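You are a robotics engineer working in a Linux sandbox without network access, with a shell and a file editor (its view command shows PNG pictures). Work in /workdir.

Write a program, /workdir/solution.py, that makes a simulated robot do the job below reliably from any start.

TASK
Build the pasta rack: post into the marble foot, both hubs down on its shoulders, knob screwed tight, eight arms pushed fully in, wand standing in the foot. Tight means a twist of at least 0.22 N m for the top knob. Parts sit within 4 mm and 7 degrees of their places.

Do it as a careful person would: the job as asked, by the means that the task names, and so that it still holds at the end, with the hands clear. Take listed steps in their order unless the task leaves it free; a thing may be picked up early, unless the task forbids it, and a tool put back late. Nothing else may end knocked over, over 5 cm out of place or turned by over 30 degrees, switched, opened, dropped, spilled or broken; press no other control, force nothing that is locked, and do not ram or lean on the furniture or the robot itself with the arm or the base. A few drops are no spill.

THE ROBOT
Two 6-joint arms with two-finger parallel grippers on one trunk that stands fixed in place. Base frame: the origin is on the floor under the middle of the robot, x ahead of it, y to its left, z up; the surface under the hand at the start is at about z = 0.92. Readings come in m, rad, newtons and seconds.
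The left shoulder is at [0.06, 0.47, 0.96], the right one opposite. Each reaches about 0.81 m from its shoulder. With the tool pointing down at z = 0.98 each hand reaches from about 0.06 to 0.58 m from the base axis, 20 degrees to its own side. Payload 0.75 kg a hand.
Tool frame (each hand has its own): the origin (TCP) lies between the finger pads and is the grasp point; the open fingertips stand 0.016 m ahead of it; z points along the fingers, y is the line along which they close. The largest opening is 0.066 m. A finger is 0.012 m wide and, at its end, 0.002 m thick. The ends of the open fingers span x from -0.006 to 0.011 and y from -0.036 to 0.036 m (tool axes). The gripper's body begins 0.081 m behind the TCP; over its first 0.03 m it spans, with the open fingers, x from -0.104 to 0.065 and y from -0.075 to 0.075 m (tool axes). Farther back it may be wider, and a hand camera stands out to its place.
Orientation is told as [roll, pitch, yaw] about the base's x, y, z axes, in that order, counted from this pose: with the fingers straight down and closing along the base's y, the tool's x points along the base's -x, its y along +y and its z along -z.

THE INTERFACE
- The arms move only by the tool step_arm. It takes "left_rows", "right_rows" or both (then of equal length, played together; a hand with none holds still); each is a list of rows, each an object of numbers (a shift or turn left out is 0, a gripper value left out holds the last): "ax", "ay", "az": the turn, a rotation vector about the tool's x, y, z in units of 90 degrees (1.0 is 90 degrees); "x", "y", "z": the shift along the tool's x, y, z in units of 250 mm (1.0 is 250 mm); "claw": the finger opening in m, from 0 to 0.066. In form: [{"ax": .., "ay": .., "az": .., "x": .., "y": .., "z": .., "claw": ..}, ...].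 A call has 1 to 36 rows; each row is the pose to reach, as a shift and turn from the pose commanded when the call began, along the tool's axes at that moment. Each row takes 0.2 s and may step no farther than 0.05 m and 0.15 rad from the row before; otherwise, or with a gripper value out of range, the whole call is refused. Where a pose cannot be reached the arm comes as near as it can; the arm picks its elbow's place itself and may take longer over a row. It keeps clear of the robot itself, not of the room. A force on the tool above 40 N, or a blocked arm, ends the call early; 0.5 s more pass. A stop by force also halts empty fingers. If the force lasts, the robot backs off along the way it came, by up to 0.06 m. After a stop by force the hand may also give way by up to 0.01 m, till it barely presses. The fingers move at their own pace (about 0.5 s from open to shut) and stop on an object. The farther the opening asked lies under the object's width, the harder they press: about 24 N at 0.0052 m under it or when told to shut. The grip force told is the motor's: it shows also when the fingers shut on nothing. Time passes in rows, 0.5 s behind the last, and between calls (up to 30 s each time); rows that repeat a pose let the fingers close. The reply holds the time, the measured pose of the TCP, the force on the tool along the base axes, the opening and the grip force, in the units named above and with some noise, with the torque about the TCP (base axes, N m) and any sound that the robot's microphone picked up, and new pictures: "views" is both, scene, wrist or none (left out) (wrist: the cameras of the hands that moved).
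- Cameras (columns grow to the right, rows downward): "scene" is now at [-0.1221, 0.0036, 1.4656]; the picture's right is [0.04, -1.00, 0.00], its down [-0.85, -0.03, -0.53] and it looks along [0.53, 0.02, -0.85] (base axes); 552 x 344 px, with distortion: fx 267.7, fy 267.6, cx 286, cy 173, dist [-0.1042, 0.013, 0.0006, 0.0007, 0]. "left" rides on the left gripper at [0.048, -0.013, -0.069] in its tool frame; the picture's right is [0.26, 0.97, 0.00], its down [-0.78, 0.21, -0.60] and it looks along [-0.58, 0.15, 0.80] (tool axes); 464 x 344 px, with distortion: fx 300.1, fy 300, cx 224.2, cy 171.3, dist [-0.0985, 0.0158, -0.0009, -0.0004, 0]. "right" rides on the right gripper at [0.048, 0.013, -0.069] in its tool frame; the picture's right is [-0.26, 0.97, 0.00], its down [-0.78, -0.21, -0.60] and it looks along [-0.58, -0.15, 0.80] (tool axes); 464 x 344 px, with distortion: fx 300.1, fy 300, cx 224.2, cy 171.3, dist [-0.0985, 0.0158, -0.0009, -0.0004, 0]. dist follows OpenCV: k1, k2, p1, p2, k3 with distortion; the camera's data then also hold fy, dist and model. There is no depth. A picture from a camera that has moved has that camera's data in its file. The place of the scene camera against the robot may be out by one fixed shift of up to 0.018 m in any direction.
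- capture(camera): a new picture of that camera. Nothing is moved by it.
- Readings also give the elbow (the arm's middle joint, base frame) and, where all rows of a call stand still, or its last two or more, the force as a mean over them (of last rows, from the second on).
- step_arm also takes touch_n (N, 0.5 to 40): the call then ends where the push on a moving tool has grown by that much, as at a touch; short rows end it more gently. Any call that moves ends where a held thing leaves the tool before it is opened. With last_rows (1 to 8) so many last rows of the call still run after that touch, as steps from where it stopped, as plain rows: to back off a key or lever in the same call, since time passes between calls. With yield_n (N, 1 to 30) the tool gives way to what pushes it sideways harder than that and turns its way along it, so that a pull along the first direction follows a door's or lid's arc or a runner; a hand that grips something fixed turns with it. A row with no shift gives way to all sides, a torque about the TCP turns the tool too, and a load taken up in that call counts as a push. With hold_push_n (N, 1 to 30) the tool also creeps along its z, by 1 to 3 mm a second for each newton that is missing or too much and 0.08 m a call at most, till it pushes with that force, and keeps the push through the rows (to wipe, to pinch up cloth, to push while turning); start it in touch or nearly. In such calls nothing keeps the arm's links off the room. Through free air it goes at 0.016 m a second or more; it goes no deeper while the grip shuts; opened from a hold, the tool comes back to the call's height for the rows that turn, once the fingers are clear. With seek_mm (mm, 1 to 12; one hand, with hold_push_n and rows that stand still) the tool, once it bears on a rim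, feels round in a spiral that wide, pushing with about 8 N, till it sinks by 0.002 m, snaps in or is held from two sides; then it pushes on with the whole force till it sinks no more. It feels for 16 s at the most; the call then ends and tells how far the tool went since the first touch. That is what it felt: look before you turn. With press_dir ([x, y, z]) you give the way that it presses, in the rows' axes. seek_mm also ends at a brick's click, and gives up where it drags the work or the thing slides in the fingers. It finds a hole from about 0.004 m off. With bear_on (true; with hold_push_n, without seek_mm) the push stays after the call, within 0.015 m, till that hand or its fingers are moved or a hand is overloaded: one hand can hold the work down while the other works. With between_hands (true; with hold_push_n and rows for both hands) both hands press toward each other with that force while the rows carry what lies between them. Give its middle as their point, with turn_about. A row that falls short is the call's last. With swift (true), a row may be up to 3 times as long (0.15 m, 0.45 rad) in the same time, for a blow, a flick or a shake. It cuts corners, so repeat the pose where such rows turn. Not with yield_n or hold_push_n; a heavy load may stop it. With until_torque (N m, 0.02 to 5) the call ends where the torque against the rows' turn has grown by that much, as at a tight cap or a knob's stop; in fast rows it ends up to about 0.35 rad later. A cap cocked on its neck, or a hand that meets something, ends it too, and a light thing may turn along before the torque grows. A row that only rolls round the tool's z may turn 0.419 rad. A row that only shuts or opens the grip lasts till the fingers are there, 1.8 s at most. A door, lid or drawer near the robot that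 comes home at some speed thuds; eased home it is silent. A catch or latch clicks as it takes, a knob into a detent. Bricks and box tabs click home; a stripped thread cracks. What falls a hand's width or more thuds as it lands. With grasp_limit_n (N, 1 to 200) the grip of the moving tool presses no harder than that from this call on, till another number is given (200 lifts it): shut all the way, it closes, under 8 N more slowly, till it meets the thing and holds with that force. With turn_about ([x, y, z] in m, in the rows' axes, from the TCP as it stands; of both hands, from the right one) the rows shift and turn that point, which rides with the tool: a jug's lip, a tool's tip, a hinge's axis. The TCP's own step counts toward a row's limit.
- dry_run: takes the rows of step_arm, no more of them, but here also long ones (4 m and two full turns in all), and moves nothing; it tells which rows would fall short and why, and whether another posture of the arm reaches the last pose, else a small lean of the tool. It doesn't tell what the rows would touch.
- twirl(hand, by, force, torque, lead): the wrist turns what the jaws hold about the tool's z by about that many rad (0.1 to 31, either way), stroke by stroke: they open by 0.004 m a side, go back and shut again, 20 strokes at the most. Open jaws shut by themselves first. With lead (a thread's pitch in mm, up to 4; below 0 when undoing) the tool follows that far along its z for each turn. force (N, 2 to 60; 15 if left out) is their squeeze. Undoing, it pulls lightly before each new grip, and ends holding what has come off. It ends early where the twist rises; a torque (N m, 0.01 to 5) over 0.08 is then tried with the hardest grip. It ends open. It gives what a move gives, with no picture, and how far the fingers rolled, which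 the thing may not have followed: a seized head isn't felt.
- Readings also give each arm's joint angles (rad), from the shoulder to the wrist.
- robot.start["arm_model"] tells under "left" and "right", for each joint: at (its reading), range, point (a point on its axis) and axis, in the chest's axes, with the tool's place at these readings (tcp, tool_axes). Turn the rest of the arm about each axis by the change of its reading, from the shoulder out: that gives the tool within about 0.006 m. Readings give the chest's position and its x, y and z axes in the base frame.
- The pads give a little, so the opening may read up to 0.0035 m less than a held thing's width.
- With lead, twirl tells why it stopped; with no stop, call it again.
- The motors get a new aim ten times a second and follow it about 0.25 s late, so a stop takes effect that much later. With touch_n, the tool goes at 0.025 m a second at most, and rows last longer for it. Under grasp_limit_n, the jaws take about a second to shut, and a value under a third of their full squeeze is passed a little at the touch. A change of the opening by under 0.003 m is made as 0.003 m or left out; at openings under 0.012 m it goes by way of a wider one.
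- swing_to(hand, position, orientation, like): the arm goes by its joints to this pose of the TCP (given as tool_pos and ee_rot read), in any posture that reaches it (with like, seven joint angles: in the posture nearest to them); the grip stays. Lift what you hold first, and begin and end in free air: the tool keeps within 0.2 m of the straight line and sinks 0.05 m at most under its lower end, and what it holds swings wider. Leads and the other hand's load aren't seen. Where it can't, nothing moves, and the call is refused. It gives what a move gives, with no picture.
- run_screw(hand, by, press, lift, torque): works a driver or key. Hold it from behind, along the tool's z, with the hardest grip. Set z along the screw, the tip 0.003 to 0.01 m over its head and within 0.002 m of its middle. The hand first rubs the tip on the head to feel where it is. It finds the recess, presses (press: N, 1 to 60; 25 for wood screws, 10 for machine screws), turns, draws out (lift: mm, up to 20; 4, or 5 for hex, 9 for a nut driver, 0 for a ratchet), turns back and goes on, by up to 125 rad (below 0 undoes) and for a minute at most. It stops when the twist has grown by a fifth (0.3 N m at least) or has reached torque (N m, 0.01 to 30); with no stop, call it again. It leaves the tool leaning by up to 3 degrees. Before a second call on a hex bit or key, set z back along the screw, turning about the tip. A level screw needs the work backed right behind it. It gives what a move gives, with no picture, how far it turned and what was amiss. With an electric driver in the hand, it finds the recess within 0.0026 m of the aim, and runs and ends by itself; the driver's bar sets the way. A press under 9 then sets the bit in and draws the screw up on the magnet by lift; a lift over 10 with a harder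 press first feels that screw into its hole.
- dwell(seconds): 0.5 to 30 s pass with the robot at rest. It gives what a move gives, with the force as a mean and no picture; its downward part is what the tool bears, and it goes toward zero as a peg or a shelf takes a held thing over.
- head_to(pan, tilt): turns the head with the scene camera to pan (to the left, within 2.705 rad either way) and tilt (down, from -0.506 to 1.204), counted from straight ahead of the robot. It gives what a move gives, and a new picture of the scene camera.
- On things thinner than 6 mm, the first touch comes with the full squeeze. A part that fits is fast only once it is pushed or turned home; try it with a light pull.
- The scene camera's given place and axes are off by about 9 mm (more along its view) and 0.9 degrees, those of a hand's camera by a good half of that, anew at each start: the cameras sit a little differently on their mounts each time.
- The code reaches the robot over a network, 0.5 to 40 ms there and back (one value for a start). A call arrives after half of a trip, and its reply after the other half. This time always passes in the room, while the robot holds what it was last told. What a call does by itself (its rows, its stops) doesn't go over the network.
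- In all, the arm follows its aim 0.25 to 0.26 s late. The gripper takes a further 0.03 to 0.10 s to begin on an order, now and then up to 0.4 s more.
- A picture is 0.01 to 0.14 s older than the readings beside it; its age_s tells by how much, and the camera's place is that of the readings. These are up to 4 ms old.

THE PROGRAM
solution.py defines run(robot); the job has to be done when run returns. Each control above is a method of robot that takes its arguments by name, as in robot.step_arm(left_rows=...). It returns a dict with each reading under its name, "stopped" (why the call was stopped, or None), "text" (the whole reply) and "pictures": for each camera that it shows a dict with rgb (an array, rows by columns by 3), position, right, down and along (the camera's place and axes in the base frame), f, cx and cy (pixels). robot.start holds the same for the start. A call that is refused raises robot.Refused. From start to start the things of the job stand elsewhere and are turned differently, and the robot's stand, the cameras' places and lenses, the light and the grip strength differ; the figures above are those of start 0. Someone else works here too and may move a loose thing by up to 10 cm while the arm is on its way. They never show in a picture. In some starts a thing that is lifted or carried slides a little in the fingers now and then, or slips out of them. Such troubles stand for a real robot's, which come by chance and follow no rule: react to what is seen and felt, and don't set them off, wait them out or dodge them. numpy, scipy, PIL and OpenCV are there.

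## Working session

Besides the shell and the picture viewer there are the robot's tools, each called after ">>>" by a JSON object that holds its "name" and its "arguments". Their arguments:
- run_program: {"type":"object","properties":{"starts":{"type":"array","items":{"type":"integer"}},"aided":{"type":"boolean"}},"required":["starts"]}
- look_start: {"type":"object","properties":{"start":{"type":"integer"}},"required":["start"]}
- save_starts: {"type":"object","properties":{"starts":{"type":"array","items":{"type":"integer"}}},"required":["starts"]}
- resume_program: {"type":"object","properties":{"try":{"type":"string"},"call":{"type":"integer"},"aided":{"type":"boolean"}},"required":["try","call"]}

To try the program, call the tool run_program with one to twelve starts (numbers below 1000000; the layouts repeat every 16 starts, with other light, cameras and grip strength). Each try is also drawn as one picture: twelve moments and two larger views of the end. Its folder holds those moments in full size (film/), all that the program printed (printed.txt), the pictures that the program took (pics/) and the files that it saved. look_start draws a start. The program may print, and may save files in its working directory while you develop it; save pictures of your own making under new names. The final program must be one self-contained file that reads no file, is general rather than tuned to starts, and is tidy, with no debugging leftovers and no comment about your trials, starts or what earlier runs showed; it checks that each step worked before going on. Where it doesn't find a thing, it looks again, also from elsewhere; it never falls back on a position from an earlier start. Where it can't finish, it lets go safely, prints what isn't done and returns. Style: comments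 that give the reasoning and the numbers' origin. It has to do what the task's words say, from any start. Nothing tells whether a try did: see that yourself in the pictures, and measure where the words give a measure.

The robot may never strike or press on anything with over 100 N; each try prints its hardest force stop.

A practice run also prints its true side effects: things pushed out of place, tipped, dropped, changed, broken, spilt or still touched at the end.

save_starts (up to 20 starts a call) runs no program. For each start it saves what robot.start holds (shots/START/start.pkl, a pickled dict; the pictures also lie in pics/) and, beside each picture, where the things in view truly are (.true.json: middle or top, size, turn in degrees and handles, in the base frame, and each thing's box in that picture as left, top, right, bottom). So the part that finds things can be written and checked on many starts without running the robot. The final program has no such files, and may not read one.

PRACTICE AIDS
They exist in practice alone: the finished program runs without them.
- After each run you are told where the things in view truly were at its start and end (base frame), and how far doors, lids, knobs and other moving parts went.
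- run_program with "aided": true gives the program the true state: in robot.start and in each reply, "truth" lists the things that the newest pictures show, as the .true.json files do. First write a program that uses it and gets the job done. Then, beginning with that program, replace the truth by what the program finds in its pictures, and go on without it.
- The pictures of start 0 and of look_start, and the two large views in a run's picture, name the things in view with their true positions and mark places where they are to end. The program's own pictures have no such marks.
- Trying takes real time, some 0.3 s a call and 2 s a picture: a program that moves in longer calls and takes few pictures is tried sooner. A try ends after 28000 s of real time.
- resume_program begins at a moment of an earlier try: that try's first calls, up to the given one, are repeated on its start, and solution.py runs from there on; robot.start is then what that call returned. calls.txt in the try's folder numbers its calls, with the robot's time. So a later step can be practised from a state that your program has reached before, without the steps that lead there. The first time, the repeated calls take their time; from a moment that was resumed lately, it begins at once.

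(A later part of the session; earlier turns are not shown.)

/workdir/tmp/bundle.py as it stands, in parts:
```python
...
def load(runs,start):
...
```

```bash
cd /workdir && cat src/f_vision.py src/g_parts.py
```

```text
# ---------------------------------------------------------------------------------------------
# Seeing. A part is measured by fitting the edges of its shape to the edges in a picture.
# ---------------------------------------------------------------------------------------------

class Camera:
    """A lens at a pose, with what stands in its view; a View has a picture as well."""

    def __init__(self, picture, T, solids, fingers=()):
        self.focal, self.centre = np.array([picture['f'], picture['fy']]), np.array([picture['cx'], picture['cy']])
        self.dist, self.size = np.array(picture['dist'], float), np.array(picture['rgb'].shape[1::-1])
        self.pose, self.solids = T, solids
        self.free = np.ones(self.size[::-1], np.uint8)
        for hull in fingers:
            X = np.vstack([np.linspace(a, b, 7) for a in hull for b in hull])
            X = X[abs(X[:, :2]).max(1) < 1.5 * X[:, 2]]
            if len(X):
                cv2.fillConvexPoly(self.free, cv2.convexHull(self.project(X).astype(np.int32)), 0)
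        self.free = cv2.erode(self.free, np.ones((5, 5), np.uint8))

    def project(self, X):
        a, b = np.moveaxis(np.clip(X[..., :2] / np.maximum(X[..., 2:], 1e-3), -1.6, 1.6), -1, 0)
        k1, k2, p1, p2 = self.dist[:4]
        r2 = a * a + b * b
        bulge = 1 + k1 * r2 + k2 * r2 * r2
        return self.centre + self.focal * np.stack([a * bulge + 2 * p1 * a * b + p2 * (r2 + 2 * a * a),
                                                    b * bulge + p1 * (r2 + 2 * b * b) + 2 * p2 * a * b], -1)

    def rays(self, uv):
        K = np.array([[self.focal[0], 0, self.centre[0]], [0, self.focal[1], self.centre[1]], [0, 0, 1]])
        flat = cv2.undistortPointsIter(np.array(uv, float).reshape(-1, 1, 2), K, self.dist, None, None, (3, 20, 1e-8))
        return np.c_[flat[:, 0], np.ones(len(flat))]

    def shows(self, uv, masked=True):
        inside = ((uv > 3) & (uv < self.size - 4)).all(-1)
        column, row = np.moveaxis(np.where(inside[..., None], uv + 0.5, 0).astype(int), -1, 0)
        return inside & (self.free[row, column] > 0) if masked else inside

    @staticmethod
    def hidden(X, boxes, halves, rounds):
        """Whether the sight lines to these points pass through a box or drum (all in camera axes)."""
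        back = inverse(boxes)
        eye, line = back[:, None, :3, 3], X @ np.swapaxes(back[:, :3, :3], 1, 2)
        line, halves = np.where(abs(line) < 1e-9, 1e-9, line), halves[:, None] - 0.3 * MM
        enter, leave = (-np.sign(line) * halves - eye) / line, (np.sign(line) * halves - eye) / line
        a, b = (line[..., :2] ** 2).sum(-1), (line[..., :2] * eye[..., :2]).sum(-1)
        root = np.sqrt(np.maximum(b * b - a * ((eye[..., :2] ** 2).sum(-1) - halves[..., 0] ** 2), 0))
        enter = np.maximum(enter.max(-1), np.where(rounds[:, None], (-b - root) / a, -np.inf))
        leave = np.minimum(leave.min(-1), np.where(rounds[:, None], (-b + root) / a, np.inf))
        return ((enter < leave) & (enter < 1) & (enter > 0)).any(0)

    def screens(self, thing):
        """The boxes of everything but this thing, in camera axes."""
        others = [(shape, inverse(self.pose) @ T) for owner, shape, T in self.solids if owner is not thing]
        return (np.concatenate([T @ shape.boxes for shape, T in others]),
                np.concatenate([shape.halves for shape, _ in others]),
                np.concatenate([shape.rounds for shape, _ in others]))

    def marks(self, shape, T, screens, masked=True):
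        """The visible edge points of a shape at T (camera axes): the points, their pixels, their
        normals there and how far (px) a twist of the shape moves them along these."""
        points, tangents = shape.outline(inverse(T)[:3, 3])
        X = carry(T, points)
        uv = self.project(X)
        keep = (X[:, 2] > 0.02) & self.shows(uv, masked)
        if masked:
            keep[keep] = ~self.hidden(X[keep], *screens)
            if shape.profile is None:
                keep[keep] = ~self.hidden(X[keep], T @ shape.boxes, shape.halves, shape.rounds)
        points, tangents, X, uv = points[keep], tangents[keep], X[keep], uv[keep]
        slopes = (self.project(X[:, None] + 1e-5 * T[:3, :3].T) - uv[:, None]) / 1e-5
        run = (tangents[..., None] * slopes).sum(1)
        normals = unit(run[:, ::-1] * [1, -1])
        # Two edges within 3 px of each other blur into one, and one seen end-on has no direction.
        step = uv - uv[:, None]
        off, along = abs((step * normals[:, None]).sum(2)), abs((step * unit(run)[:, None]).sum(2))
        crowded = (off > 0.5 + 0.3 * along) & (off < 3) & (along < 6) & (abs(normals @ normals.T) > 0.97)
        keep = ~crowded.any(1) & (norm(run) * X[:, 2] > 0.3 * self.focal[0])
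        push = (slopes * normals[:, None]).sum(2)
        return points[keep], uv[keep], normals[keep], np.c_[push, np.cross(points, push)][keep]

    def jitter(self, shape, T):
        """What one picture can't tell of a pose, as blur and bevels shift all edges by some 0.25 px."""
        middle = shape.points.mean(0)
        X = carry(T, middle)
        sight, pixel = unit(X) @ T[:3, :3], 0.25 * norm(X) / self.focal[0]
        cov = np.diag([(0.1 * MM) ** 2 + (0.5 * pixel) ** 2] * 3 + [(0.1 * DEG) ** 2] * 3)
        cov[:3, :3] += np.outer(sight, sight) * (pixel * norm(X) / shape.girth) ** 2
        return adjoint(pose(middle)) @ cov @ adjoint(pose(middle)).T


class View(Camera):
    EDGE = 0.4          # px by which a single edge point may be off
    MARGIN = 120        # px round the edge maps, so that a search may run over the picture's rim

    def __init__(self, picture, T, solids, fingers=()):
        super().__init__(picture, T, solids, fingers)
        self.raw = picture['rgb']
        self.image = cv2.GaussianBlur(self.raw.astype(np.float32), (0, 0), 0.6)
        self.maps = None

    def edges(self, uv, normals, reach):
        """The offset (px) along each normal to the likeliest edge, and that edge's strength."""
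        offsets = np.arange(-reach - 1, reach + 1.01, 0.5)
        grid = uv[:, None] + offsets[:, None] * normals[:, None]
        colours = sum(cv2.remap(self.image, (grid + k * (normals[:, ::-1] * [1, -1])[:, None]).astype(np.float32), None,
                                cv2.INTER_CUBIC, borderMode=cv2.BORDER_REPLICATE) for k in (-1, 0, 1)) / 3
        steep, offsets = norm(colours[:, 2:] - colours[:, :-2]), offsets[2:-2]
        before, at, after = steep[:, :-2], steep[:, 1:-1], steep[:, 2:]
        merit = ((at >= before) & (at > after)) * np.sqrt(at) * np.exp(-0.5 * (offsets / (0.8 * reach)) ** 2)
        best = np.arange(len(uv)), merit.argmax(1)
        bend = np.minimum(before[best] - 2 * at[best] + after[best], -1e-9)
        return (offsets[best[1]] + 0.5 * np.clip(0.5 * (before[best] - after[best]) / bend, -1, 1),
                at[best] * (merit[best] > 0))

    def edge_maps(self):
        """How clear an edge of each of 8 directions is at each pixel, above its surroundings."""
        if self.maps is None:
            smooth = cv2.GaussianBlur(self.image, (0, 0), 1.1)
            right, down = cv2.Sobel(smooth, -1, 1, 0) / 8, cv2.Sobel(smooth, -1, 0, 1) / 8
            maps = []
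            for a in np.arange(8) * np.pi / 8:
                c, s = np.float32(np.cos(a)), np.float32(np.sin(a))
                steep = np.maximum(norm(right * c + down * s) - norm(down * c - right * s), 0)
                steep /= steep + 4
                maps.append(np.pad((steep - cv2.blur(steep, (15, 15))) * self.free, self.MARGIN))
            self.maps = np.array(maps)
        return self.maps

    def best_shift(self, maps, layers, uv, reach):
        """The shift, within reach px, at which these pixels score highest in their layers."""
        corner = np.clip(np.round(uv).astype(int) + self.MARGIN - reach, 0, self.size + 2 * (self.MARGIN - reach) - 1)
        windows = np.lib.stride_tricks.sliding_window_view(maps, (2 * reach + 1,) * 2, (1, 2))
        scores = windows[layers, corner[:, 1], corner[:, 0]].sum(0)
        row, column = np.unravel_index(scores.argmax(), scores.shape)
        return scores[row, column], np.array([column, row]) - reach

    def search(self, shape, T, cov, marks, random):
        """Twists of T, drawn from its doubt, at which the shape's edges fall on the picture's."""
        points, uv, normals, moves = (m[::len(m) // 130 + 1] for m in marks)
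        doubt = np.sqrt(((moves @ cov) * moves).sum(1)).max()
        if doubt < 1.2:
            return [np.zeros(6)]
        slopes = (self.project(np.array([carry(twisted(T, 1e-4 * e), points) for e in np.eye(6)])) - uv) / 1e-4
        drift = slopes.mean(1).T
        gain = cov @ drift.T @ np.linalg.inv(drift @ cov @ drift.T + 0.25 * np.eye(2))
        layers = np.round(heading(normals) / (np.pi / 8)).astype(int) % 8
        twists = random.multivariate_normal(np.zeros(6), cov, int(np.clip(25 * doubt, 40, 500)), method='eigh')
        twists[0], found = 0, []
        for twist, placed in zip(twists, twisted(T, twists)):
            score, shift = self.best_shift(self.edge_maps(), layers, self.project(carry(placed, points)),
                                           int(min(2 * doubt + 1, 20)))
            twist = twist + gain @ shift
            found.append((score - 0.1 * twist @ np.linalg.solve(cov, twist), twist))
        chosen = [np.zeros(6)]
        for _, twist in sorted(found, key=lambda f: -f[0])[:40]:
            if len(chosen) < 7 and all(abs(moves @ (twist - other)).max() > 2.5 for other in chosen):
                chosen.append(twist)
        return chosen

    def refine(self, shape, T, cov, twist, screens, masked, reaches):
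        """Fit by Gauss-Newton, from a twist of T whose doubt is cov."""
        prior = np.linalg.inv(cov)
        for reach in reaches:
            _, uv, normals, moves = self.marks(shape, twisted(T, twist), screens, masked)
            if len(uv) < 8:
                return None
            offsets, strength = self.edges(uv, normals, reach)
            for _ in range(3):
                weights = (np.maximum(1 - (offsets / (0.9 * reach)) ** 2, 0) ** 2 / (1 + (offsets / (0.25 * reach)) ** 2)
                           * strength / (strength + 8) / (self.EDGE * reach / 2) ** 2)
                information = moves.T @ (weights[:, None] * moves)
                step = np.linalg.solve(information + prior, moves.T @ (weights * offsets) - prior @ twist)
                twist, offsets = twist + step, offsets - moves @ step
        met = np.exp(-(offsets / 0.8) ** 2) * strength ** 2 / (strength ** 2 + 4 ** 2)
        surprise = twist @ prior @ twist
        return Fit(twist, information, met.mean(), len(met), surprise, (met - 0.4).sum() - 0.25 * surprise)

    def fit(self, shape, T, cov, screens, random, masked=True):
        marks = self.marks(shape, T, screens, masked)
        if len(marks[0]) < 10:
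            return None
        starts = self.search(shape, T, cov, marks, random)
        reaches = (5, 4, 3, 2, 2) if len(starts) > 1 else (3, 2, 2)
        fits = [self.refine(shape, T, cov, twist, screens, masked, reaches) for twist in starts]
        return max(filter(None, fits), key=lambda fit: fit.merit, default=None)


Fit = namedtuple('Fit', 'twist information quality count surprise merit')


class Eyes:
    GOOD = 0.55         # the share of a shape's edges that must be met; clutter alone meets about 0.35

    def __init__(self, robot, belief, arms, things, random):
        self.robot, self.belief, self.arms, self.things, self.random = robot, belief, arms, things, random
        self.head = Thing(belief, 'scene', None)
        self.lenses = dict(robot.start['pictures'])

    def place_head(self, picture):
        u, _, v = np.linalg.svd(np.transpose([picture['right'], picture['down'], picture['along']]))
        self.head.put(None, pose(picture['position'], u @ v), spread(10, 0.7))

    def solids(self, eye):
        solids = [(thing, thing.shape, thing.pose()) for thing in self.things if thing.known]
        for arm in self.arms:
            if arm is not eye:
                frames = arm.frames(arm.q)
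                solids += [(None, UPPER_ARM, frames[1]), (None, FOREARM, frames[2]), (None, GRIPPER, frames[-1])]
                solids += [(None, finger.shape, finger.pose()) for finger in arm.fingers]
        return solids

    def camera(self, eye, picture=None):
        """The view of an arm's camera or the head's; without a picture, only its geometry."""
        kind, picture = (View, picture) if picture else (Camera, self.lenses[eye.name])
        hulls = [carry(inverse(eye.lens()) @ finger.local(), hull)
                 for finger in getattr(eye, 'fingers', ()) for hull in finger.shape.hulls]
        camera = kind(picture, self.viewpoint(eye)[0], self.solids(eye), hulls)
        camera.eye = eye
        return camera

    def viewpoint(self, eye, q=None):
        """The pose of a camera, and how that follows the belief."""
        if eye is self.head:
            return eye.pose(), eye.jacobian()
        T, J = eye.pose(q) @ eye.lens(), eye.jacobian(q)
        J[:, eye.mount] = adjoint(T)
        return T, J

    def relation(self, eye, thing):
        """A thing's pose in a camera's axes, and how that follows the belief, in the thing's axes."""
        camera, J = self.viewpoint(eye)
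        T = thing.pose()
        return inverse(camera) @ T, adjoint(inverse(T)) @ (thing.jacobian() - J)

    def measure(self, view, thing, knocks=0):
        """Fit one thing, which may have had some knocks, and learn from it if the fit is good."""
        belief, eye = self.belief, view.eye
        view.pose, view.solids = self.viewpoint(eye)[0], self.solids(eye)
        T, J = self.relation(eye, thing)
        jitter, own = view.jitter(thing.shape, T), thing in getattr(eye, 'fingers', ())
        cov = J @ belief.cov @ J.T + jitter + knocks ** 2 * thing.play
        fit = view.fit(thing.shape, T, cov, view.screens(thing), self.random, masked=not own)
        if fit is None:
            return None
        if fit.quality < self.GOOD + 2 / fit.count or fit.surprise > 25:
            return False
        thing.loosen(knocks)
        # Take the prior out of the fit again, and go over it anew as long as the belief moves far.
        seen, pull, before = twisted(T, fit.twist), np.linalg.solve(cov, fit.twist), belief.mean.copy()
        for _ in range(1 if norm(fit.twist[3:]) < 0.5 * DEG else 3):
            T, J = self.relation(eye, thing)
            cov = J @ belief.cov @ J.T + jitter
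            gain = belief.cov @ J.T @ np.linalg.inv(np.eye(6) + fit.information @ cov)
            belief.mean = before + gain @ (pull + fit.information @ (twist_between(T, seen) + J @ (belief.mean - before)))
        belief.cov -= gain @ fit.information @ J @ belief.cov
        belief.cov = (belief.cov + belief.cov.T) / 2
        return True

    def look(self, eye, wanted=(), knocks=(0, 3)):
        """Take a picture and measure all that it shows. Gives those of the wanted things that were
        seen; these alone are searched for farther off as well."""
        view = self.camera(eye, self.robot.capture(camera=eye.name)['pictures'][eye.name])
        for finger in getattr(eye, 'fingers', ()):
            self.measure(view, finger)
        seen = [thing for thing in wanted if any(self.measure(view, thing, k) for k in knocks)]
        for thing in self.things:
            if thing.known and thing not in wanted and len(thing.shape.points) and self.worth_it(eye, thing):
                self.measure(view, thing)
        self.view = view
        return seen

    def worth_it(self, eye, thing):
        """Far things are too small to learn from, and are better not mistaken for their neighbours."""
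        return norm(self.relation(eye, thing)[0][:3, 3]) < (0.25 + 4 * thing.shape.girth)

    def doubt_between(self, thing, other, point):
        """The rows that give, from the belief, the error of a thing against another at a point."""
        J = adjoint(pose(-point)) @ (thing.jacobian() - other.jacobian())
        return np.vstack([J[:3], 0.03 * J[3:]])

    def doubt_after(self, camera, eye, q, things, rows):
        """The doubt in those rows that would be left after a picture from this posture."""
        camera.pose, own = self.viewpoint(eye, q)
        J, information, jitter = [], [], []
        for thing in things:
            T = inverse(camera.pose) @ thing.pose()
            moves = camera.marks(thing.shape, T, camera.screens(thing))[3]
            J.append(adjoint(inverse(thing.pose())) @ (thing.jacobian() - own))
            information.append(moves.T @ moves * (len(moves) >= 14) * 0.5 / View.EDGE ** 2)
            jitter.append(camera.jitter(thing.shape, T))
        J, information, cov = np.vstack(J), block_diag(*information), self.belief.cov.copy()
        cov[eye.slop, eye.slop] += np.diag(eye.SLOP ** 2)
        link, spread_ = rows @ cov @ J.T, J @ cov @ J.T + block_diag(*jitter)
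        learnt = link @ np.linalg.solve(np.eye(len(J)) + information @ spread_, information @ link.T)
        return np.sqrt(np.trace(rows @ cov @ rows.T - learnt))
# ---------------------------------------------------------------------------------------------
# The parts: how each can be gripped, which of its poses look alike, and where it belongs.
# ---------------------------------------------------------------------------------------------

# Tool poses in the part's frame, what each costs, the part's width there and the opening to come with.
Grips = namedtuple('Grips', 'poses costs width opening')
# A part goes in along its seat's -z. Gates: how far above the seat it has to find a hole.
Seat = namedtuple('Seat', 'parent local gates mouth')
FLIP = turn('x', np.pi)


def spins(count):
    return turn('z', np.arange(count) * 2 * np.pi / count)


def grips(width, opening, choices):
    """Choices: (a point between the pads in mm, how far that is ahead of the TCP, the fingers'
    direction, the line of closing, the cost). Each is taken with the hand either way round."""
    poses = [pose(np.array(point) * MM - ahead * MM * unit(along), axes_along(along, way * np.cross(closing, along)))
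             for point, ahead, along, closing, _ in choices for way in (1, -1)]
    return Grips(np.array(poses), np.repeat([choice[-1] for choice in choices], 2), width * MM, opening * MM)


def slanted(degrees):
    """A direction in the x-z plane that is this far from straight down."""
    return np.array([np.sin(degrees * DEG), 0, -np.cos(degrees * DEG)])


class Part(Thing):
    def __init__(self, belief, name, shape, alike, grips_, middle=0.0):
        super().__init__(belief, name, shape)
        self.alike, self.grips, self.middle = alike, grips_, middle * MM * UP
        self.seat = None

    def centre(self):
        return carry(self.pose(), self.middle)


def make_post(belief):
    # It balances 140 mm above the tenon's end.
    choices = [((0, 0, z), 3, slanted(a), (0, 1, 0), abs(z - 130) / 150) for z in (105, 130, 155) for a in range(45, 136, 15)]
    return Part(belief, 'post', post_shape(), spins(4), [grips(26, 44, choices)], 164)


def make_hub(belief, name, hole, keep_off):
    """Off the table it can only be taken across its sides. But the post's top is too far away for
    fingers that point down, so it goes on held by its rim, keep_off mm clear of its middle."""
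    sides = [((x, 0, 4), 3, slanted(a), (0, 1, 0), 0) for x in (-14, 0) for a in (0, 15, 30, 45)]
    rims = [(-(keep_off + more) * turn('z', a * DEG)[:3, 0], 16, turn('z', a * DEG)[:3, 0], UP, abs(a) / 300)
            for a, more in ((0, 0), (20, 3), (-20, 3), (45, 6))]
    return Part(belief, name, hub_shape(hole), np.concatenate([spins(4), spins(4) @ FLIP]),
                [grips(HUB, 66, sides), grips(HUB_TOP, 42, rims)])


def make_knob(belief):
    choices = [((0, 0, 27), 4, slanted(a), (0, 1, 0), 0) for a in range(0, 91, 15)]
    return Part(belief, 'knob', knob_shape(), spins(24), [grips(33.5, 50, choices)], 19)


def make_rod(belief, name):
    choices = [((0, 0, z), 5, slanted(a), (0, 1, 0), 0) for z in (-52, -18, 0, 18, 52) for a in (30, 45, 60, 75, 90)]
    return Part(belief, name, rod_shape(), np.concatenate([spins(16), spins(16) @ FLIP]), [grips(11, 22, choices)])


def make_wand(belief):
    choices = [((0, 0, z), 5, slanted(a), (0, 1, 0), 0) for z in (-10, 8, 26) for a in range(45, 136, 15)]
    return Part(belief, 'wand', wand_shape(), spins(16), [grips(10, 22, choices)])
```

```bash
cd /workdir && cat src/h_hands.py tmp/dev.py tmp/x1.py
```

```text
# ---------------------------------------------------------------------------------------------
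# Handling: going places, watching, picking up, handing over and putting in.
# ---------------------------------------------------------------------------------------------

Choice = namedtuple('Choice', 'score arm grips grip tool q placed', defaults=[None])
HOME = np.array([-0.1, -0.6, 1.75, 0.0, 1.7, 0.0])      # folded over the arm's own side of the table
BACK = pose((0, 0, -0.05))      # from where the fingers go in, and to where they draw back
HAND_OVER_COST = 0.7


class Lost(Stuck):
    def __init__(self, thing):
        super().__init__(f'the {thing.name} is not where it was')
        self.thing = thing


class Hands:
    def __init__(self, robot):
        self.robot, self.random, self.belief = robot, np.random.default_rng(0), Belief()
        self.arms = [Arm(self.belief, 'left'), Arm(self.belief, 'right')]
        self.motion = Motion(robot, self.arms)
        self.things = []
        self.eyes = Eyes(robot, self.belief, self.arms, self.things, self.random)

    def other(self, arm):
        return self.arms[arm is self.arms[0]]

    def held(self, arm):
        return [thing for thing in self.things if thing.parent is arm]

    def lay(self, thing, T, knocks):
        """Note that a thing lies at T, where it can only shift and turn level."""
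        level = pose(rotation=T[:3, :3].T)
        play = spread((1, 1, 0.02), (0.02, 0.02, 0.04 / max(thing.shape.halves.max(), 0.02)))
        thing.put(None, T, np.hypot(play * knocks, spread(0.15, 0.1)), play, level)

    # ----- going places -----

    def space(self, arm, width=None, loads=None, touched=(), without=(), alone=False):
        """What is in an arm's way; alone: as if the other arm had made room."""
        mate = self.other(arm)
        obstacles = [boxes_of(shape, np.eye(4)) for shape in (WORKTOP, ROOM)]
        if not any(thing.pose()[0, 3] > 0.5 and thing.parent is None for thing in touched):
            obstacles.append(boxes_of(BACK_ROW, np.eye(4)))
        obstacles += [boxes_of(thing.shape, thing.pose()) for thing in self.things
                      if thing.known and thing not in (*touched, *without) and thing.parent not in (arm, alone and mate)]
        obstacles.append(boxes_of(PLINTH, mate.shoulder) if alone else arm_boxes(mate, mate.q, mate.width))
        if loads is None:
            loads = [(thing.shape, thing.local()) for thing in self.held(arm)]
        return Space(arm, obstacles, arm.width if width is None else width, loads,
                     [boxes_of(thing.shape, thing.pose()) for thing in touched])

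    def make_room(self, arm, postures, width=None, loads=None):
        """Send the other arm home if it is near any of these postures."""
        near, free = (self.space(arm, width, loads, alone=alone) for alone in (False, True))
        mate = self.other(arm)
        near.obstacles = arm_boxes(mate, mate.q, mate.width)
        if (near.gaps(postures) < np.clip(free.gaps(postures), 0.025, 0.03)).any():
            self.go(mate, HOME, shoo=False)

    def go(self, arm, q, width=None, shoo=True):
        """Go to a posture by a free way; the fingers take their new width on it."""
        if arm.aim is None:
            self.motion.sync(arm)
        widest = max(arm.width, width or 0)
        for margin in (0.022, 0.012):
            way = self.space(arm, widest).route(arm.q, q, margin, self.random)
            if way:
                arm.claw = width or arm.claw
                return self.motion.travel(arm, way)
            if shoo:
                self.go(self.other(arm), HOME, shoo=False)
        raise Stuck(f'no free way for the {arm.name} arm')

    def rate(self, arm, stations):
        """Score tool poses. Each station is (its n tool poses, the space there); the arm has to go
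        through all in one posture. Gives the indices that work, their first postures and scores."""
        q = arm.solve(stations[0][0]).reshape(-1, 6)
        index = np.arange(len(q)) // 2
        first, ease = q, arm.ease(q)
        passed = []
        for tools, _ in stations:
            keep = ease > 0.02
            index, first, passed = index[keep], first[keep], [p[keep] for p in passed]
            q = arm.solve_near(tools[index], q[keep])
            ease, passed = np.minimum(ease[keep], arm.ease(q)), passed + [q]
        gap = np.where(ease > 0.02, FAR, -1.0)
        for q, (_, space) in zip(passed, stations):
            if (gap > 0).any():
                gap[gap > 0] = np.minimum(gap[gap > 0], space.gaps(q[gap > 0], fine=3))
        keep = gap > 3 * MM
        score = np.sqrt(np.minimum(gap[keep] / 0.02, 1)) * 1.5 + np.sqrt(np.minimum(ease[keep] / 0.35, 1)) * 1.5
        return index[keep], first[keep], score - 0.15 * abs(first[keep] - arm.q) @ SWEEP

    def choices(self, arm, part, grips_, tools, stations):
        """The best choice for each grip, of tool poses (likenesses x grips)."""
        tools = tools.reshape(-1, 4, 4)
        index, q, score = self.rate(arm, stations(tools))
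        grip = index % len(grips_.poses)
        best = {}
        for k in np.argsort(score):
            best[grip[k]] = Choice(score[k] - grips_.costs[grip[k]], arm, grips_, grip[k], tools[index[k]], q[k])
        return best

    def pick_choices(self, arm, part, grips_):
        tools = part.pose() @ part.alike[:, None] @ grips_.poses
        # The pads have to come level at what lies on something, or they would tilt it.
        tools[abs(tools[..., 2, 1]) > 0.1, :3, 3] = np.nan
        space = self.space(arm, grips_.opening, (), touched=[part], alone=True)
        return self.choices(arm, part, grips_, tools, lambda T: [
            (T @ BACK, space), (T @ pose((0, 0, -0.02)), space), (T, space), (shifted(T, 0.06 * UP), space)])

    def seat_choices(self, arm, part, seat, grips_):
        goal = seat.parent.pose() @ seat.local
        out = goal[:3, 2] * (seat.gates[0] + 0.02)
        space = self.space(arm, grips_.opening, (), without=[part], alone=True)
        choices = self.choices(arm, part, grips_, goal @ part.alike[:, None] @ grips_.poses, lambda T: [
            (shifted(T, out), space), (shifted(T, out / 2), space), (T, space), (T @ BACK, space)])
        # The nearer the grip is to the end that goes in, the less a small turn in the fingers matters.
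        return {k: c._replace(score=c.score - 6 * norm(c.tool[:3, 3] - carry(goal, seat.mouth))) for k, c in choices.items()}

    # ----- watching -----

    def watch(self, arm, thing, other, point, enough, most=3, knocks=(0, 3)):
        """Look with a free hand from the most telling sides, till the thing's place against the
        other is known well enough at this point. Gives the things that were seen."""
        things, seen = [t for t in (thing, other) if isinstance(t, Thing)], set()
        for count in range(most):
            rows = self.eyes.doubt_between(thing, other, point)
            if len(seen) == len(things) and np.sqrt(np.trace(rows @ self.belief.cov @ rows.T)) < enough:
                break
            if arm.claw < WIDE_OPEN and self.space(arm, WIDE_OPEN).gaps(arm.q)[0] > 3 * MM:
                self.motion.fingers(arm, WIDE_OPEN, 1)
            camera, postures = self.eyes.camera(arm), self.viewpoints(arm, point)
            if count:
                postures = postures[abs(postures - arm.q) @ SWEEP > 0.12]
            if not len(postures):
                break
            left = [self.eyes.doubt_after(camera, arm, q, things, rows) for q in postures]
            costs = np.log(np.maximum(left, 0.7 * enough)) + 0.25 * abs(postures - arm.q) @ SWEEP
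            self.go(arm, postures[costs.argmin()], WIDE_OPEN, shoo=False)
            seen.update(self.eyes.look(arm, things, knocks))
        return seen

    def viewpoints(self, arm, point, distances=(0.14, 0.26), count=60):
        """Free postures whose camera has the point in the clear part of its picture."""
        n = 3000
        out = unit(self.random.normal(size=(n, 3)) + 0.5 * UP)
        cameras = pose(point + self.random.uniform(*distances, (n, 1)) * out, axes_along(-out, self.random.normal(size=(n, 3))))
        q = arm.solve(cameras @ turn('x', -self.random.uniform(0.05, 0.3, n)) @ inverse(arm.lens())).reshape(-1, 6)
        q = q[arm.ease(q) > 0]
        q = q[np.argsort(abs(q - arm.q) @ SWEEP * self.random.uniform(0.5, 1.5, len(q)))][:8 * count]
        return q[self.space(arm, WIDE_OPEN).gaps(q) > 0.018][:count] if len(q) else q

    # ----- gripping -----

    def grasp(self, arm, part, choice):
        """Shut the fingers. The pads centre and square the part; the rest of its pose stays."""
        self.motion.fingers(arm, 0.0, 5)
        if abs(arm.width + 1.5 * MM - choice.grips.width) > 3 * MM:
            self.motion.fingers(arm, choice.grips.opening)
            raise Stuck(f'the fingers shut to {arm.width / MM:.0f} mm, not on the {part.name}')
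        arm.held_width, arm.opening = arm.width, choice.grips.opening
        nominal = inverse(choice.tool) @ choice.placed
        slip = twist_between(np.eye(4), inverse(arm.pose()) @ part.pose() @ inverse(nominal)) * [1, 0, 1, 0, 1, 0]
        local = twisted(np.eye(4), slip) @ nominal
        part.put(arm, local, spread((0.7, 0.2, 0.7), (0.5, 1.2, 0.5)), spread((1, 0.1, 1), (0.25, 2, 0.25)), inverse(local))

    def close_in(self, arm, part, choice):
        """From its stand-off, bring the open fingers round a part, as that is seen on the way."""
        grip = inverse(choice.placed) @ choice.tool
        snug = choice.grips.opening - choice.grips.width < 4 * MM
        for attempt in range(4):
            # Just short of where the fingertips come level with the part.
            short = pose((0, 0, -self.clearance(arm, part, grip, choice.grips)))
            self.motion.glide(arm, part.pose() @ grip @ short)
            if snug or attempt:
                self.sighted(arm, part)
            self.motion.settle(arm, part.pose() @ grip @ short, 0.4 * MM if snug else 1.2 * MM, tries=7)
            self.motion.glide(arm, part.pose() @ grip, 0.005, hold=1, learn=0)
            if self.motion.miss(arm, part.pose() @ grip) < 3.5 * MM:
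                self.motion.settle(arm, part.pose() @ grip, 1.2 * MM, tries=2)
                return self.grasp(arm, part, choice._replace(placed=part.pose(), tool=part.pose() @ grip))
            self.motion.glide(arm, part.pose() @ grip @ short @ pose((0, 0, -0.005)), learn=0)
            part.loosen(2)
        raise Stuck(f'the fingers do not get round the {part.name}')

    def clearance(self, arm, part, grip, grips_):
        backs = np.arange(0.01, 0.05, 0.002)
        fingers = hand_boxes(arm, grip @ pose(-backs[:, None] * UP), grips_.width - 4 * MM)[1]
        return backs[min((gaps_between(fingers, boxes_of(part.shape, np.eye(4))) < 2 * MM).sum(), len(backs) - 1)]

    def sighted(self, arm, part):
        if not self.eyes.look(arm, [part], (0, 3, 9)):
            raise Lost(part)

    def pick(self, part, choice):
        arm, grip = choice.arm, inverse(part.pose()) @ choice.tool
        self.make_room(arm, np.array([choice.q, arm.solve_near(choice.tool, choice.q)]), WIDE_OPEN)
        self.go(arm, choice.q, WIDE_OPEN if self.space(arm, WIDE_OPEN).gaps(choice.q)[0] > 0.008 else choice.grips.opening)
        self.sighted(arm, part)
        arm.claw = choice.grips.opening
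        self.close_in(arm, part, choice._replace(placed=part.pose(), tool=part.pose() @ grip))
        self.motion.glide(arm, shifted(arm.pose(), 0.06 * UP))
        self.check_held(arm, part)

    def check_held(self, arm, part):
        if arm.width < arm.held_width - 3 * MM:
            part.parent, part.anchor = None, part.pose()
            raise Lost(part)

    def meeting(self, part, wishes):
        """Postures for both arms in which the other takes the part with one of the wished grips."""
        giver, taker, local = part.parent, wishes[0].arm, part.local()
        holding = [joined(hand_boxes(giver, T, width)) for T, width in
                   ((np.eye(4), giver.width), (np.eye(4), giver.opening), (BACK, giver.opening))]
        offers = []
        for wish in wishes:
            tools = local @ part.alike @ wish.grips.poses[wish.grip]
            gap = np.min([gaps_between(joined(hand_boxes(taker, T, wish.grips.opening)), joined(holding))
                          for T in (tools, tools @ BACK)], 0)
            gap = np.minimum(gap, gaps_between(boxes_of(GRIPPER, tools), boxes_of(part.shape, local)))
            offers += [(wish, T, wish.score + 1.5 * np.sqrt(min(g / 0.012, 1))) for T, g in zip(tools, gap) if g > 4 * MM]
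        if not offers:
            return None
        n = 40000
        merit, relative = np.array([o[2] for o in offers]), np.array([o[1] for o in offers])
        odds = np.exp(3 * (merit - merit.max()))
        which = self.random.choice(len(offers), n, p=odds / odds.sum())
        # Over the table, so that what slips there doesn't fall off it.
        gives = pose(self.random.uniform((0.28, -0.25, 1.0), (0.45, 0.25, 1.2), (n, 3)), Rotation.random(n, self.random).as_matrix())
        takes = gives @ relative[which]
        keep = (gives[:, 1, 2] * giver.side > 0) & (takes[:, 1, 2] * taker.side > 0)
        gives, takes, which = gives[keep], takes[keep], which[keep]
        keep = (giver.ease(giver.solve(gives)).max(1) > 0.15) & (taker.ease(taker.solve(takes)).max(1) > 0.15)
        gives, takes, which = gives[keep][:500], takes[keep][:500], which[keep][:500]
        giving, taking = self.space(giver, alone=True), self.space(taker, WIDE_OPEN, (), alone=True)
        first = self.rate(giver, [(gives, giving), (gives @ BACK, giving)])
        second = self.rate(taker, [(takes @ BACK, taking), (takes, taking)])
        i, j = np.nonzero(first[0][:, None] == second[0])
        scores = first[2][i] + second[2][j] + merit[which[first[0][i]]]
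        for k in np.argsort(-scores)[:30]:
            index, q_give, q_take = first[0][i[k]], first[1][i[k]], second[1][j[k]]
            q_at = taker.solve_near(takes[index], q_take)
            frames = taker.frames(np.array([q_take, q_at]))
            links_ = joined([boxes_of(UPPER_ARM, frames[1]), boxes_of(FOREARM, frames[2])])
            if gaps_between(links_, arm_boxes(giver, q_give, giver.width)).min() > 0.03:
                return q_give, offers[which[index]][0]._replace(tool=takes[index], q=q_take, placed=gives[index] @ local)
        return None

    def hand_over(self, part, q_give, choice):
        giver, taker = part.parent, choice.arm
        grip = inverse(choice.placed) @ choice.tool
        self.make_room(giver, q_give)
        self.go(giver, q_give)
        self.check_held(giver, part)
        part.loosen(1)
        self.eyes.look(giver, [part], (0, 3, 9))
        self.go(taker, self.posture(taker, part.pose() @ grip @ BACK, choice.q), choice.grips.opening, shoo=False)
        self.sighted(taker, part)
        self.close_in(taker, part, choice._replace(placed=part.pose(), tool=part.pose() @ grip))
        self.let_go(giver)
        self.check_held(taker, part)

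    def posture(self, arm, tool, like):
        q = arm.solve_near(tool, like)
        if np.isnan(q).any():
            raise Stuck(f'out of the {arm.name} arm\'s reach')
        return q

    def let_go(self, arm):
        self.motion.fingers(arm, arm.opening)
        self.motion.glide(arm, arm.pose() @ BACK, 0.008)

    def actual_grip(self, part):
        arm = part.parent
        return Grips(inverse(part.local())[None], np.zeros(1), arm.width, arm.opening)

    def fetch(self, part, seat):
        """Get the part into a hand that can put it in its seat. Gives the choice for that."""
        places = {arm: [c for g in part.grips for c in self.seat_choices(arm, part, seat, g).values()] for arm in self.arms}
        if not any(places.values()):
            raise Stuck(f'neither hand reaches the seat of the {part.name}')
        if part.parent not in self.arms:
            def worth(pick):
                same = [c.score for c in places[pick.arm] if c.grips is pick.grips and c.grip == pick.grip]
                across = [c.score - HAND_OVER_COST for c in places[self.other(pick.arm)]]
                back = [c.score - 2 * HAND_OVER_COST for c in places[pick.arm]]
                return pick.score + max(same + across + back)
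            picks = [c for arm in self.arms for g in part.grips for c in self.pick_choices(arm, part, g).values()]
            if not picks:
                raise Stuck(f'neither hand can take the {part.name}')
            self.pick(part, max(picks, key=worth))
        for swaps in range(3):
            arm, taker = part.parent, self.other(part.parent)
            own = self.seat_choices(arm, part, seat, self.actual_grip(part)).get(0)
            wishes = sorted(places[taker], key=lambda c: -c.score)[:16]
            if own and (swaps or not wishes or own.score > wishes[0].score - HAND_OVER_COST - 0.3):
                return own
            # With no seat in the other's reach, it only holds the part for a new grip of the first.
            wishes = wishes or [Choice(0, taker, g, k, None, None) for g in part.grips for k in range(len(g.poses))]
            found = self.meeting(part, wishes)
            if found:
                self.hand_over(part, *found)
            elif own:
                return own
        raise Stuck(f'no grip to put the {part.name} in with')
import pickle, json, time, os, sys
np.set_printoptions(suppress=True, linewidth=190, precision=2)
CAL0 = {'left': ([0.5,-0.26,-0.02,-1.85,-3.1,-5.98], [-10.6,-2.65,0.1,0.53,0.31,0], [-1.9,0.4,-4.1,0.25,-0.7,-0.27]),
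        'right': ([-1.57,0.02,0.21,4.73,-0.16,3.17], [0.6,-3.0,-1.1,0.32,-0.09,0], [0.8,0.5,0.4,0,0,0.09])}
U6 = np.array([MM]*3+[DEG]*3)
def known_cal(arm):
    o,b,m = CAL0[arm.name]; B = arm.belief
    B.fade(arm.offsets,0,np.eye(6)*(0.1*DEG)**2); B.fade(arm.base,0,np.diag(spread(0.5,0.05)**2)); B.fade(arm.mount,0,np.diag(spread(0.3,0.05)**2))
    B.mean[arm.offsets]=np.array(o)*DEG; B.mean[arm.base]=np.array(b)*U6; B.mean[arm.mount]=np.array(m)*U6
def true_pose(t):
    c=np.array(t['centre']); y=t['yaw']*DEG; n=t['name']
    if n=='rack post': return pose([c[0],c[1],0.933])@turn('z',y)@turn('y',np.pi/2)@pose((0,0,-0.164))
    if n=='rack arm': return pose([c[0],c[1],0.9405])@turn('z',y)@turn('y',np.pi/2)
    if n=='red wand': return pose([c[0],c[1],0.9405])@turn('z',y+np.pi/2)@turn('y',np.pi/2)
    if n=='notched rest': return pose([c[0],c[1],0.92])@turn('z',y+np.pi/2)
    if 'hub' in n: return pose([c[0],c[1],0.935])@turn('z',y)
    return pose([c[0],c[1],0.92])@turn('z',y)
class Spy:
    """Counts calls and logs replies."""
    def __init__(s,robot,n=0): s.r=robot; s.start=robot.start; s.Refused=robot.Refused; s.n=n; s.log=[]
    def __getattr__(s,k):
        if k in('r','log','n'): raise AttributeError(k)
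        f=getattr(s.r,k)
        def g(**kw):
            r=f(**kw); s.n+=1; s.log.append((k,kw,r)); return r
        return g
def draw(E,view,things,sc=2,crop=None):
    im=cv2.resize(view.raw[...,::-1],None,fx=sc,fy=sc,interpolation=cv2.INTER_CUBIC)
    view.pose, view.solids = E.viewpoint(view.eye)[0], E.solids(view.eye)
    for th in things:
        if not th.known: continue
        _,uv,n,_=view.marks(th.shape,inverse(view.pose)@th.pose(),view.screens(th),th not in getattr(view.eye,'fingers',()))
        if not len(uv): continue
        off,g=view.edges(uv,n,2)
        for p,a,o,s in zip(uv,n,off,g):
            t=np.array([-a[1],a[0]]); A,B=[np.round((((p+e*t*1.0)+.5)*sc-.5)*16).astype(int) for e in(-1,1)]
            cv2.line(im,tuple(map(int,A)),tuple(map(int,B)),(0,255,0) if abs(o)<.7 and s>4 else (255,0,255),1,cv2.LINE_AA,4)
    return im
def tile(ims,out,cols):
    h=max(i.shape[0] for i in ims); w=max(i.shape[1] for i in ims); ims=[np.pad(i,((0,h-i.shape[0]),(0,w-i.shape[1]),(0,0))) for i in ims]
    ims+=[ims[0]*0]*(-len(ims)%cols); cv2.imwrite(out,np.vstack([np.hstack(ims[i:i+cols]) for i in range(0,len(ims),cols)]))
def shapes():
    return {'marble foot':foot_shape(),'rack post':post_shape(),'pale hub':hub_shape(21),'dark hub':hub_shape(14.2),'rack arm':rod_shape(),'red wand':wand_shape(),'top knob':knob_shape(),'notched rest':rest_shape()}
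def run(robot):
    R=Spy(robot); B=Belief(); arms=[Arm(B,'left'),Arm(B,'right')]; M=Motion(R,arms); rnd=np.random.default_rng(0)
    for a in arms: known_cal(a); M.sync(a)
    truth=json.load(open('/workdir/shots/0/pics/000_scene.true.json'))['things']
    sh={'marble foot':foot_shape(),'rack post':post_shape(),'pale hub':hub_shape(21),'dark hub':hub_shape(14.2),'rack arm':rod_shape(),'red wand':wand_shape(),'top knob':knob_shape(),'notched rest':rest_shape()}
    things=[(t['name'],sh[t['name']],true_pose(t)) for t in truth if t['name'] in sh]; P={n:T for n,s,T in things}
    def space(a):
        o=arms[1-arms.index(a)]
        return Space(a,[boxes_of(s,np.eye(4)) for s in(WORKTOP,ROOM,BACK_ROW)]+[boxes_of(s,T) for n,s,T in things]+[arm_boxes(o,o.q,o.width)],a.width)
    LAG=[]; PIC=[]
    of=M.follow
    def follow(arm,path,**kw):
        q0=arm.q.copy(); of(arm,path,**kw); LAG.append((arm.name,q0,np.array(path),arm.aim.copy(),arm.q.copy(),M.ways[arm].copy()))
    M.follow=follow
    def go(a,q,**kw):
        t=time.time(); w=space(a).route(a.q,q,0.02,rnd)
        if w is None: print('no way'); return False
        t=time.time()-t; M.travel(a,w,**kw); print(a.name,len(w),round(t,2),'miss',np.round(M.miss(a,a.pose(q))*1e3,1),np.round((a.q-q)*1e3),end=' ')
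        return True
    def look(a,target,dist,el,az=None):
        n=400; azs=rnd.uniform(-np.pi,np.pi,n) if az is None else az+rnd.normal(size=n)*0.15; els=(el+rnd.normal(size=n)*4)*DEG
        d=np.c_[np.cos(els)*np.cos(azs),np.cos(els)*np.sin(azs),np.sin(els)]
        C=pose(target+dist*d,axes_along(-d,rnd.normal(size=(n,3))))@turn('x',-0.15)
        q=a.solve(C@inverse(a.lens())).reshape(-1,6); q=q[a.ease(q)>0.05]; q=q[space(a).gaps(q)>0.015]
        if not len(q): print('no view'); return
        q=q[(abs(q-a.q)@SWEEP).argmin()]
        if not go(a,q): return
        T=a.pose(q); e=[]
        for i in range(4): M.glide(a,T,hold=1,views='wrist' if i==3 else 'none'); e.append(M.miss(a,T)*1e3)
        print(np.array(e)); PIC.append((a.name,M.reply))
    L,Rr=arms
    k=P['top knob'][:3,3]+[0,0,0.02]
    for dist,el,az in((0.14,70,None),(0.14,45,None),(0.14,30,2.5),(0.16,25,1.5),(0.14,55,0.3),(0.2,35,3.3)): look(L,k,dist,el,az)
    for dist,el,az in((0.14,70,None),(0.14,45,2.5)): look(L,carry(P['rack post'],(0,0,0.31)),dist,el,az)
    for n in('pale hub','dark hub'): look(L,P[n][:3,3],0.15,40)
    go(L,np.array([0.3,-0.4,1.6,0.3,1.6,0.2])); print()
    for z,dist,el in((0.07,0.14,80),(0.07,0.14,45),(-0.07,0.14,80),(-0.07,0.14,45),(0,0.2,50)): look(Rr,carry(P['red wand'],(0,0,z)),dist,el)
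    for z,dist,el in((0.07,0.135,85),(0.07,0.14,45),(-0.07,0.135,85),(-0.07,0.14,45)): look(Rr,carry(P['rack arm'],(0,0.13,z)),dist,el)
    look(Rr,carry(P['marble foot'],(0.052,-0.052,0.035)),0.15,75); look(Rr,carry(P['marble foot'],(0,0,0.035)),0.15,80)
    # stiffness: press with shut fingers on the foot's top
    a=Rr; p=carry(P['marble foot'],(0,-0.045,0.035)); T=pose(p,axes_along(unit([0.35,0.45,-0.8]),[-0.6,-0.8,0]))@pose((0,0,-0.016))
    q=a.solve(shifted(T,[0,0,0.03])); q=q[a.ease(q).argmax()]; go(a,q); M.fingers(a,0); M.settle(a,shifted(T,[0,0,0.012])); print()
    for dz in np.arange(8,-30,-3):
        M.follow(a,[a.solve_near(shifted(T,[0,0,dz*MM]),a.q)],hold=2,learn=0); print(dz,(a.pose()[:3,3]-T[:3,3])*1e3,a.force,np.round((a.q-a.aim)*1e3))
        if a.force[2]>30: break
    M.glide(a,shifted(T,[0,0,0.05]))
    pickle.dump((LAG,PIC),open('log.pkl','wb')); print(R.n,M.reply['clock'])
```

View /workdir/start0/pics/000_scene.png

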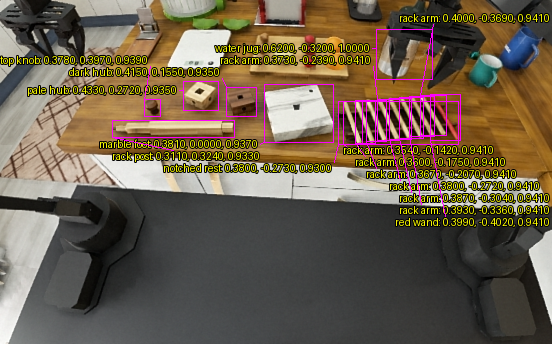

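```bash
cd /workdir && python3 - <<'E'
import json,pickle
t=json.load(open('shots/0/pics/000_scene.true.json'))
for k,v in t.items():
    if k!='things': print(k,v)
for x in t['things']: print(x)
s=pickle.load(open('shots/0/start.pkl','rb'))
for k,v in s.items():
    if k not in('pictures','arm_model','text'): print(k,v)
print({k:list(v.keys()) for k,v in s['pictures'].items()})
E
ls runs runs/009_start0; tail -5 runs/009_start0/calls.txt
```

```text
time_s 0.0
{'name': 'marble foot', 'centre': [0.381, 0.0, 0.937], 'size': [0.15, 0.15, 0.035], 'yaw': 16.0, 'tilt': 0, 'foot_top_z': [0.92, 0.955], 'box': [264, 84, 333, 142]}
{'name': 'rack post', 'centre': [0.311, 0.324, 0.933], 'size': [0.026, 0.026, 0.328], 'yaw': 93.0, 'tilt': 90, 'foot_top_z': [0.92, 0.946], 'box': [112, 120, 234, 137]}
{'name': 'pale hub', 'centre': [0.433, 0.272, 0.935], 'size': [0.064, 0.064, 0.03], 'yaw': 66.0, 'tilt': 0, 'foot_top_z': [0.92, 0.95], 'box': [183, 81, 218, 110]}
{'name': 'dark hub', 'centre': [0.415, 0.155, 0.935], 'size': [0.064, 0.064, 0.03], 'yaw': -67.0, 'tilt': 0, 'foot_top_z': [0.92, 0.95], 'box': [226, 87, 256, 116]}
{'name': 'rack arm', 'centre': [0.354, -0.142, 0.941], 'size': [0.14, 0.011, 0.011], 'yaw': 12.0, 'tilt': 14, 'foot_top_z': [0.935, 0.948], 'box': [343, 101, 362, 144]}
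{'name': 'rack arm', 'centre': [0.36, -0.175, 0.941], 'size': [0.14, 0.011, 0.011], 'yaw': 12.0, 'tilt': 14, 'foot_top_z': [0.935, 0.948], 'box': [355, 100, 375, 143]}
{'name': 'rack arm', 'centre': [0.367, -0.207, 0.941], 'size': [0.14, 0.011, 0.011], 'yaw': 12.0, 'tilt': 14, 'foot_top_z': [0.935, 0.948], 'box': [366, 100, 386, 141]}
{'name': 'rack arm', 'centre': [0.373, -0.239, 0.941], 'size': [0.14, 0.011, 0.011], 'yaw': 12.0, 'tilt': 14, 'foot_top_z': [0.935, 0.948], 'box': [377, 99, 399, 140]}
{'name': 'rack arm', 'centre': [0.38, -0.272, 0.941], 'size': [0.14, 0.011, 0.011], 'yaw': 12.0, 'tilt': 14, 'foot_top_z': [0.935, 0.948], 'box': [389, 98, 411, 139]}
{'name': 'rack arm', 'centre': [0.387, -0.304, 0.941], 'size': [0.14, 0.011, 0.011], 'yaw': 12.0, 'tilt': 14, 'foot_top_z': [0.935, 0.948], 'box': [399, 97, 423, 138]}
{'name': 'rack arm', 'centre': [0.393, -0.336, 0.941], 'size': [0.14, 0.011, 0.011], 'yaw': 12.0, 'tilt': 14, 'foot_top_z': [0.935, 0.948], 'box': [409, 96, 434, 136]}
{'name': 'rack arm', 'centre': [0.4, -0.369, 0.941], 'size': [0.14, 0.011, 0.011], 'yaw': 12.0, 'tilt': 14, 'foot_top_z': [0.935, 0.948], 'box': [420, 95, 446, 135]}
{'name': 'red wand', 'centre': [0.399, -0.402, 0.941], 'size': [0.014, 0.014, 0.165], 'yaw': -78.0, 'tilt': 90, 'foot_top_z': [0.932, 0.949], 'box': [430, 94, 460, 140]}
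{'name': 'top knob', 'centre': [0.378, 0.397, 0.939], 'size': [0.034, 0.034, 0.038], 'yaw': 126.0, 'tilt': 0, 'foot_top_z': [0.92, 0.958], 'box': [144, 99, 160, 116]}
{'name': 'notched rest', 'centre': [0.38, -0.273, 0.93], 'size': [0.31, 0.1, 0.021], 'yaw': -78.0, 'tilt': 0, 'foot_top_z': [0.92, 0.941], 'box': [338, 101, 458, 144]}
{'name': 'water jug', 'centre': [0.62, -0.32, 1.0], 'size': [0.145, 0.1, 0.16], 'yaw': -90.0, 'tilt': 0, 'foot_top_z': [0.92, 1.08], 'box': [376, 29, 432, 79]}
stopped None
clock 0.0
left_tool_pos [0.3005, 0.47, 1.1581]
left_ee_rot [0.002, 0.005, 0.002]
left_wrist_force [-0.1, 0.8, 0.7]
left_moment [-0.02, 0.02, 0.06]
left_gripper_width 0.0659
left_finger_force 0.1
left_joint angles [0.002, -0.337, 0.0, 1.587, -0.002, 1.901, 0.002]
left_elbow [0.0172, 0.4701, 1.2629]
right_tool_pos [0.2864, -0.2085, 1.1456]
right_ee_rot [-0.008, 0.007, -0.002]
right_wrist_force [0.7, 0.3, 0.1]
right_moment [-0.01, -0.02, 0.0]
right_gripper_width 0.0659
right_finger_force 0.0
right_joint angles [0.857, 0.005, 0.0, 1.278, 0.0, 1.871, 0.859]
right_elbow [0.0999, -0.424, 1.2601]
chest position [-0.0001, 0.0001, 0.9601]
chest axes [[1.0, -0.0004, 0.0], [0.0004, 1.0, 0.0], [0.0, 0.0, 1.0]]
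head pan, tilt [0.042, 1.014]
{'scene': ['position', 'right', 'down', 'along', 'f', 'cx', 'cy', 'fy', 'dist', 'model', 'age_s', 'rgb'], 'right': ['position', 'right', 'down', 'along', 'f', 'cx', 'cy', 'fy', 'dist', 'model', 'age_s', 'rgb'], 'left': ['position', 'right', 'down', 'along', 'f', 'cx', 'cy', 'fy', 'dist', 'model', 'age_s', 'rgb']}
runs:
002_start1
003_start0
004_start0
005_start0
006_start0
007_start0
008_start0
009_start0

runs/009_start0:
calls.txt
film
film.png
log.pkl
pics
printed.txt
solution.py
166 124.4 s swing_to
167 125.2 s swing_to
168 125.9 s swing_to
169 126.7 s swing_to
170 127.5 s swing_to
```

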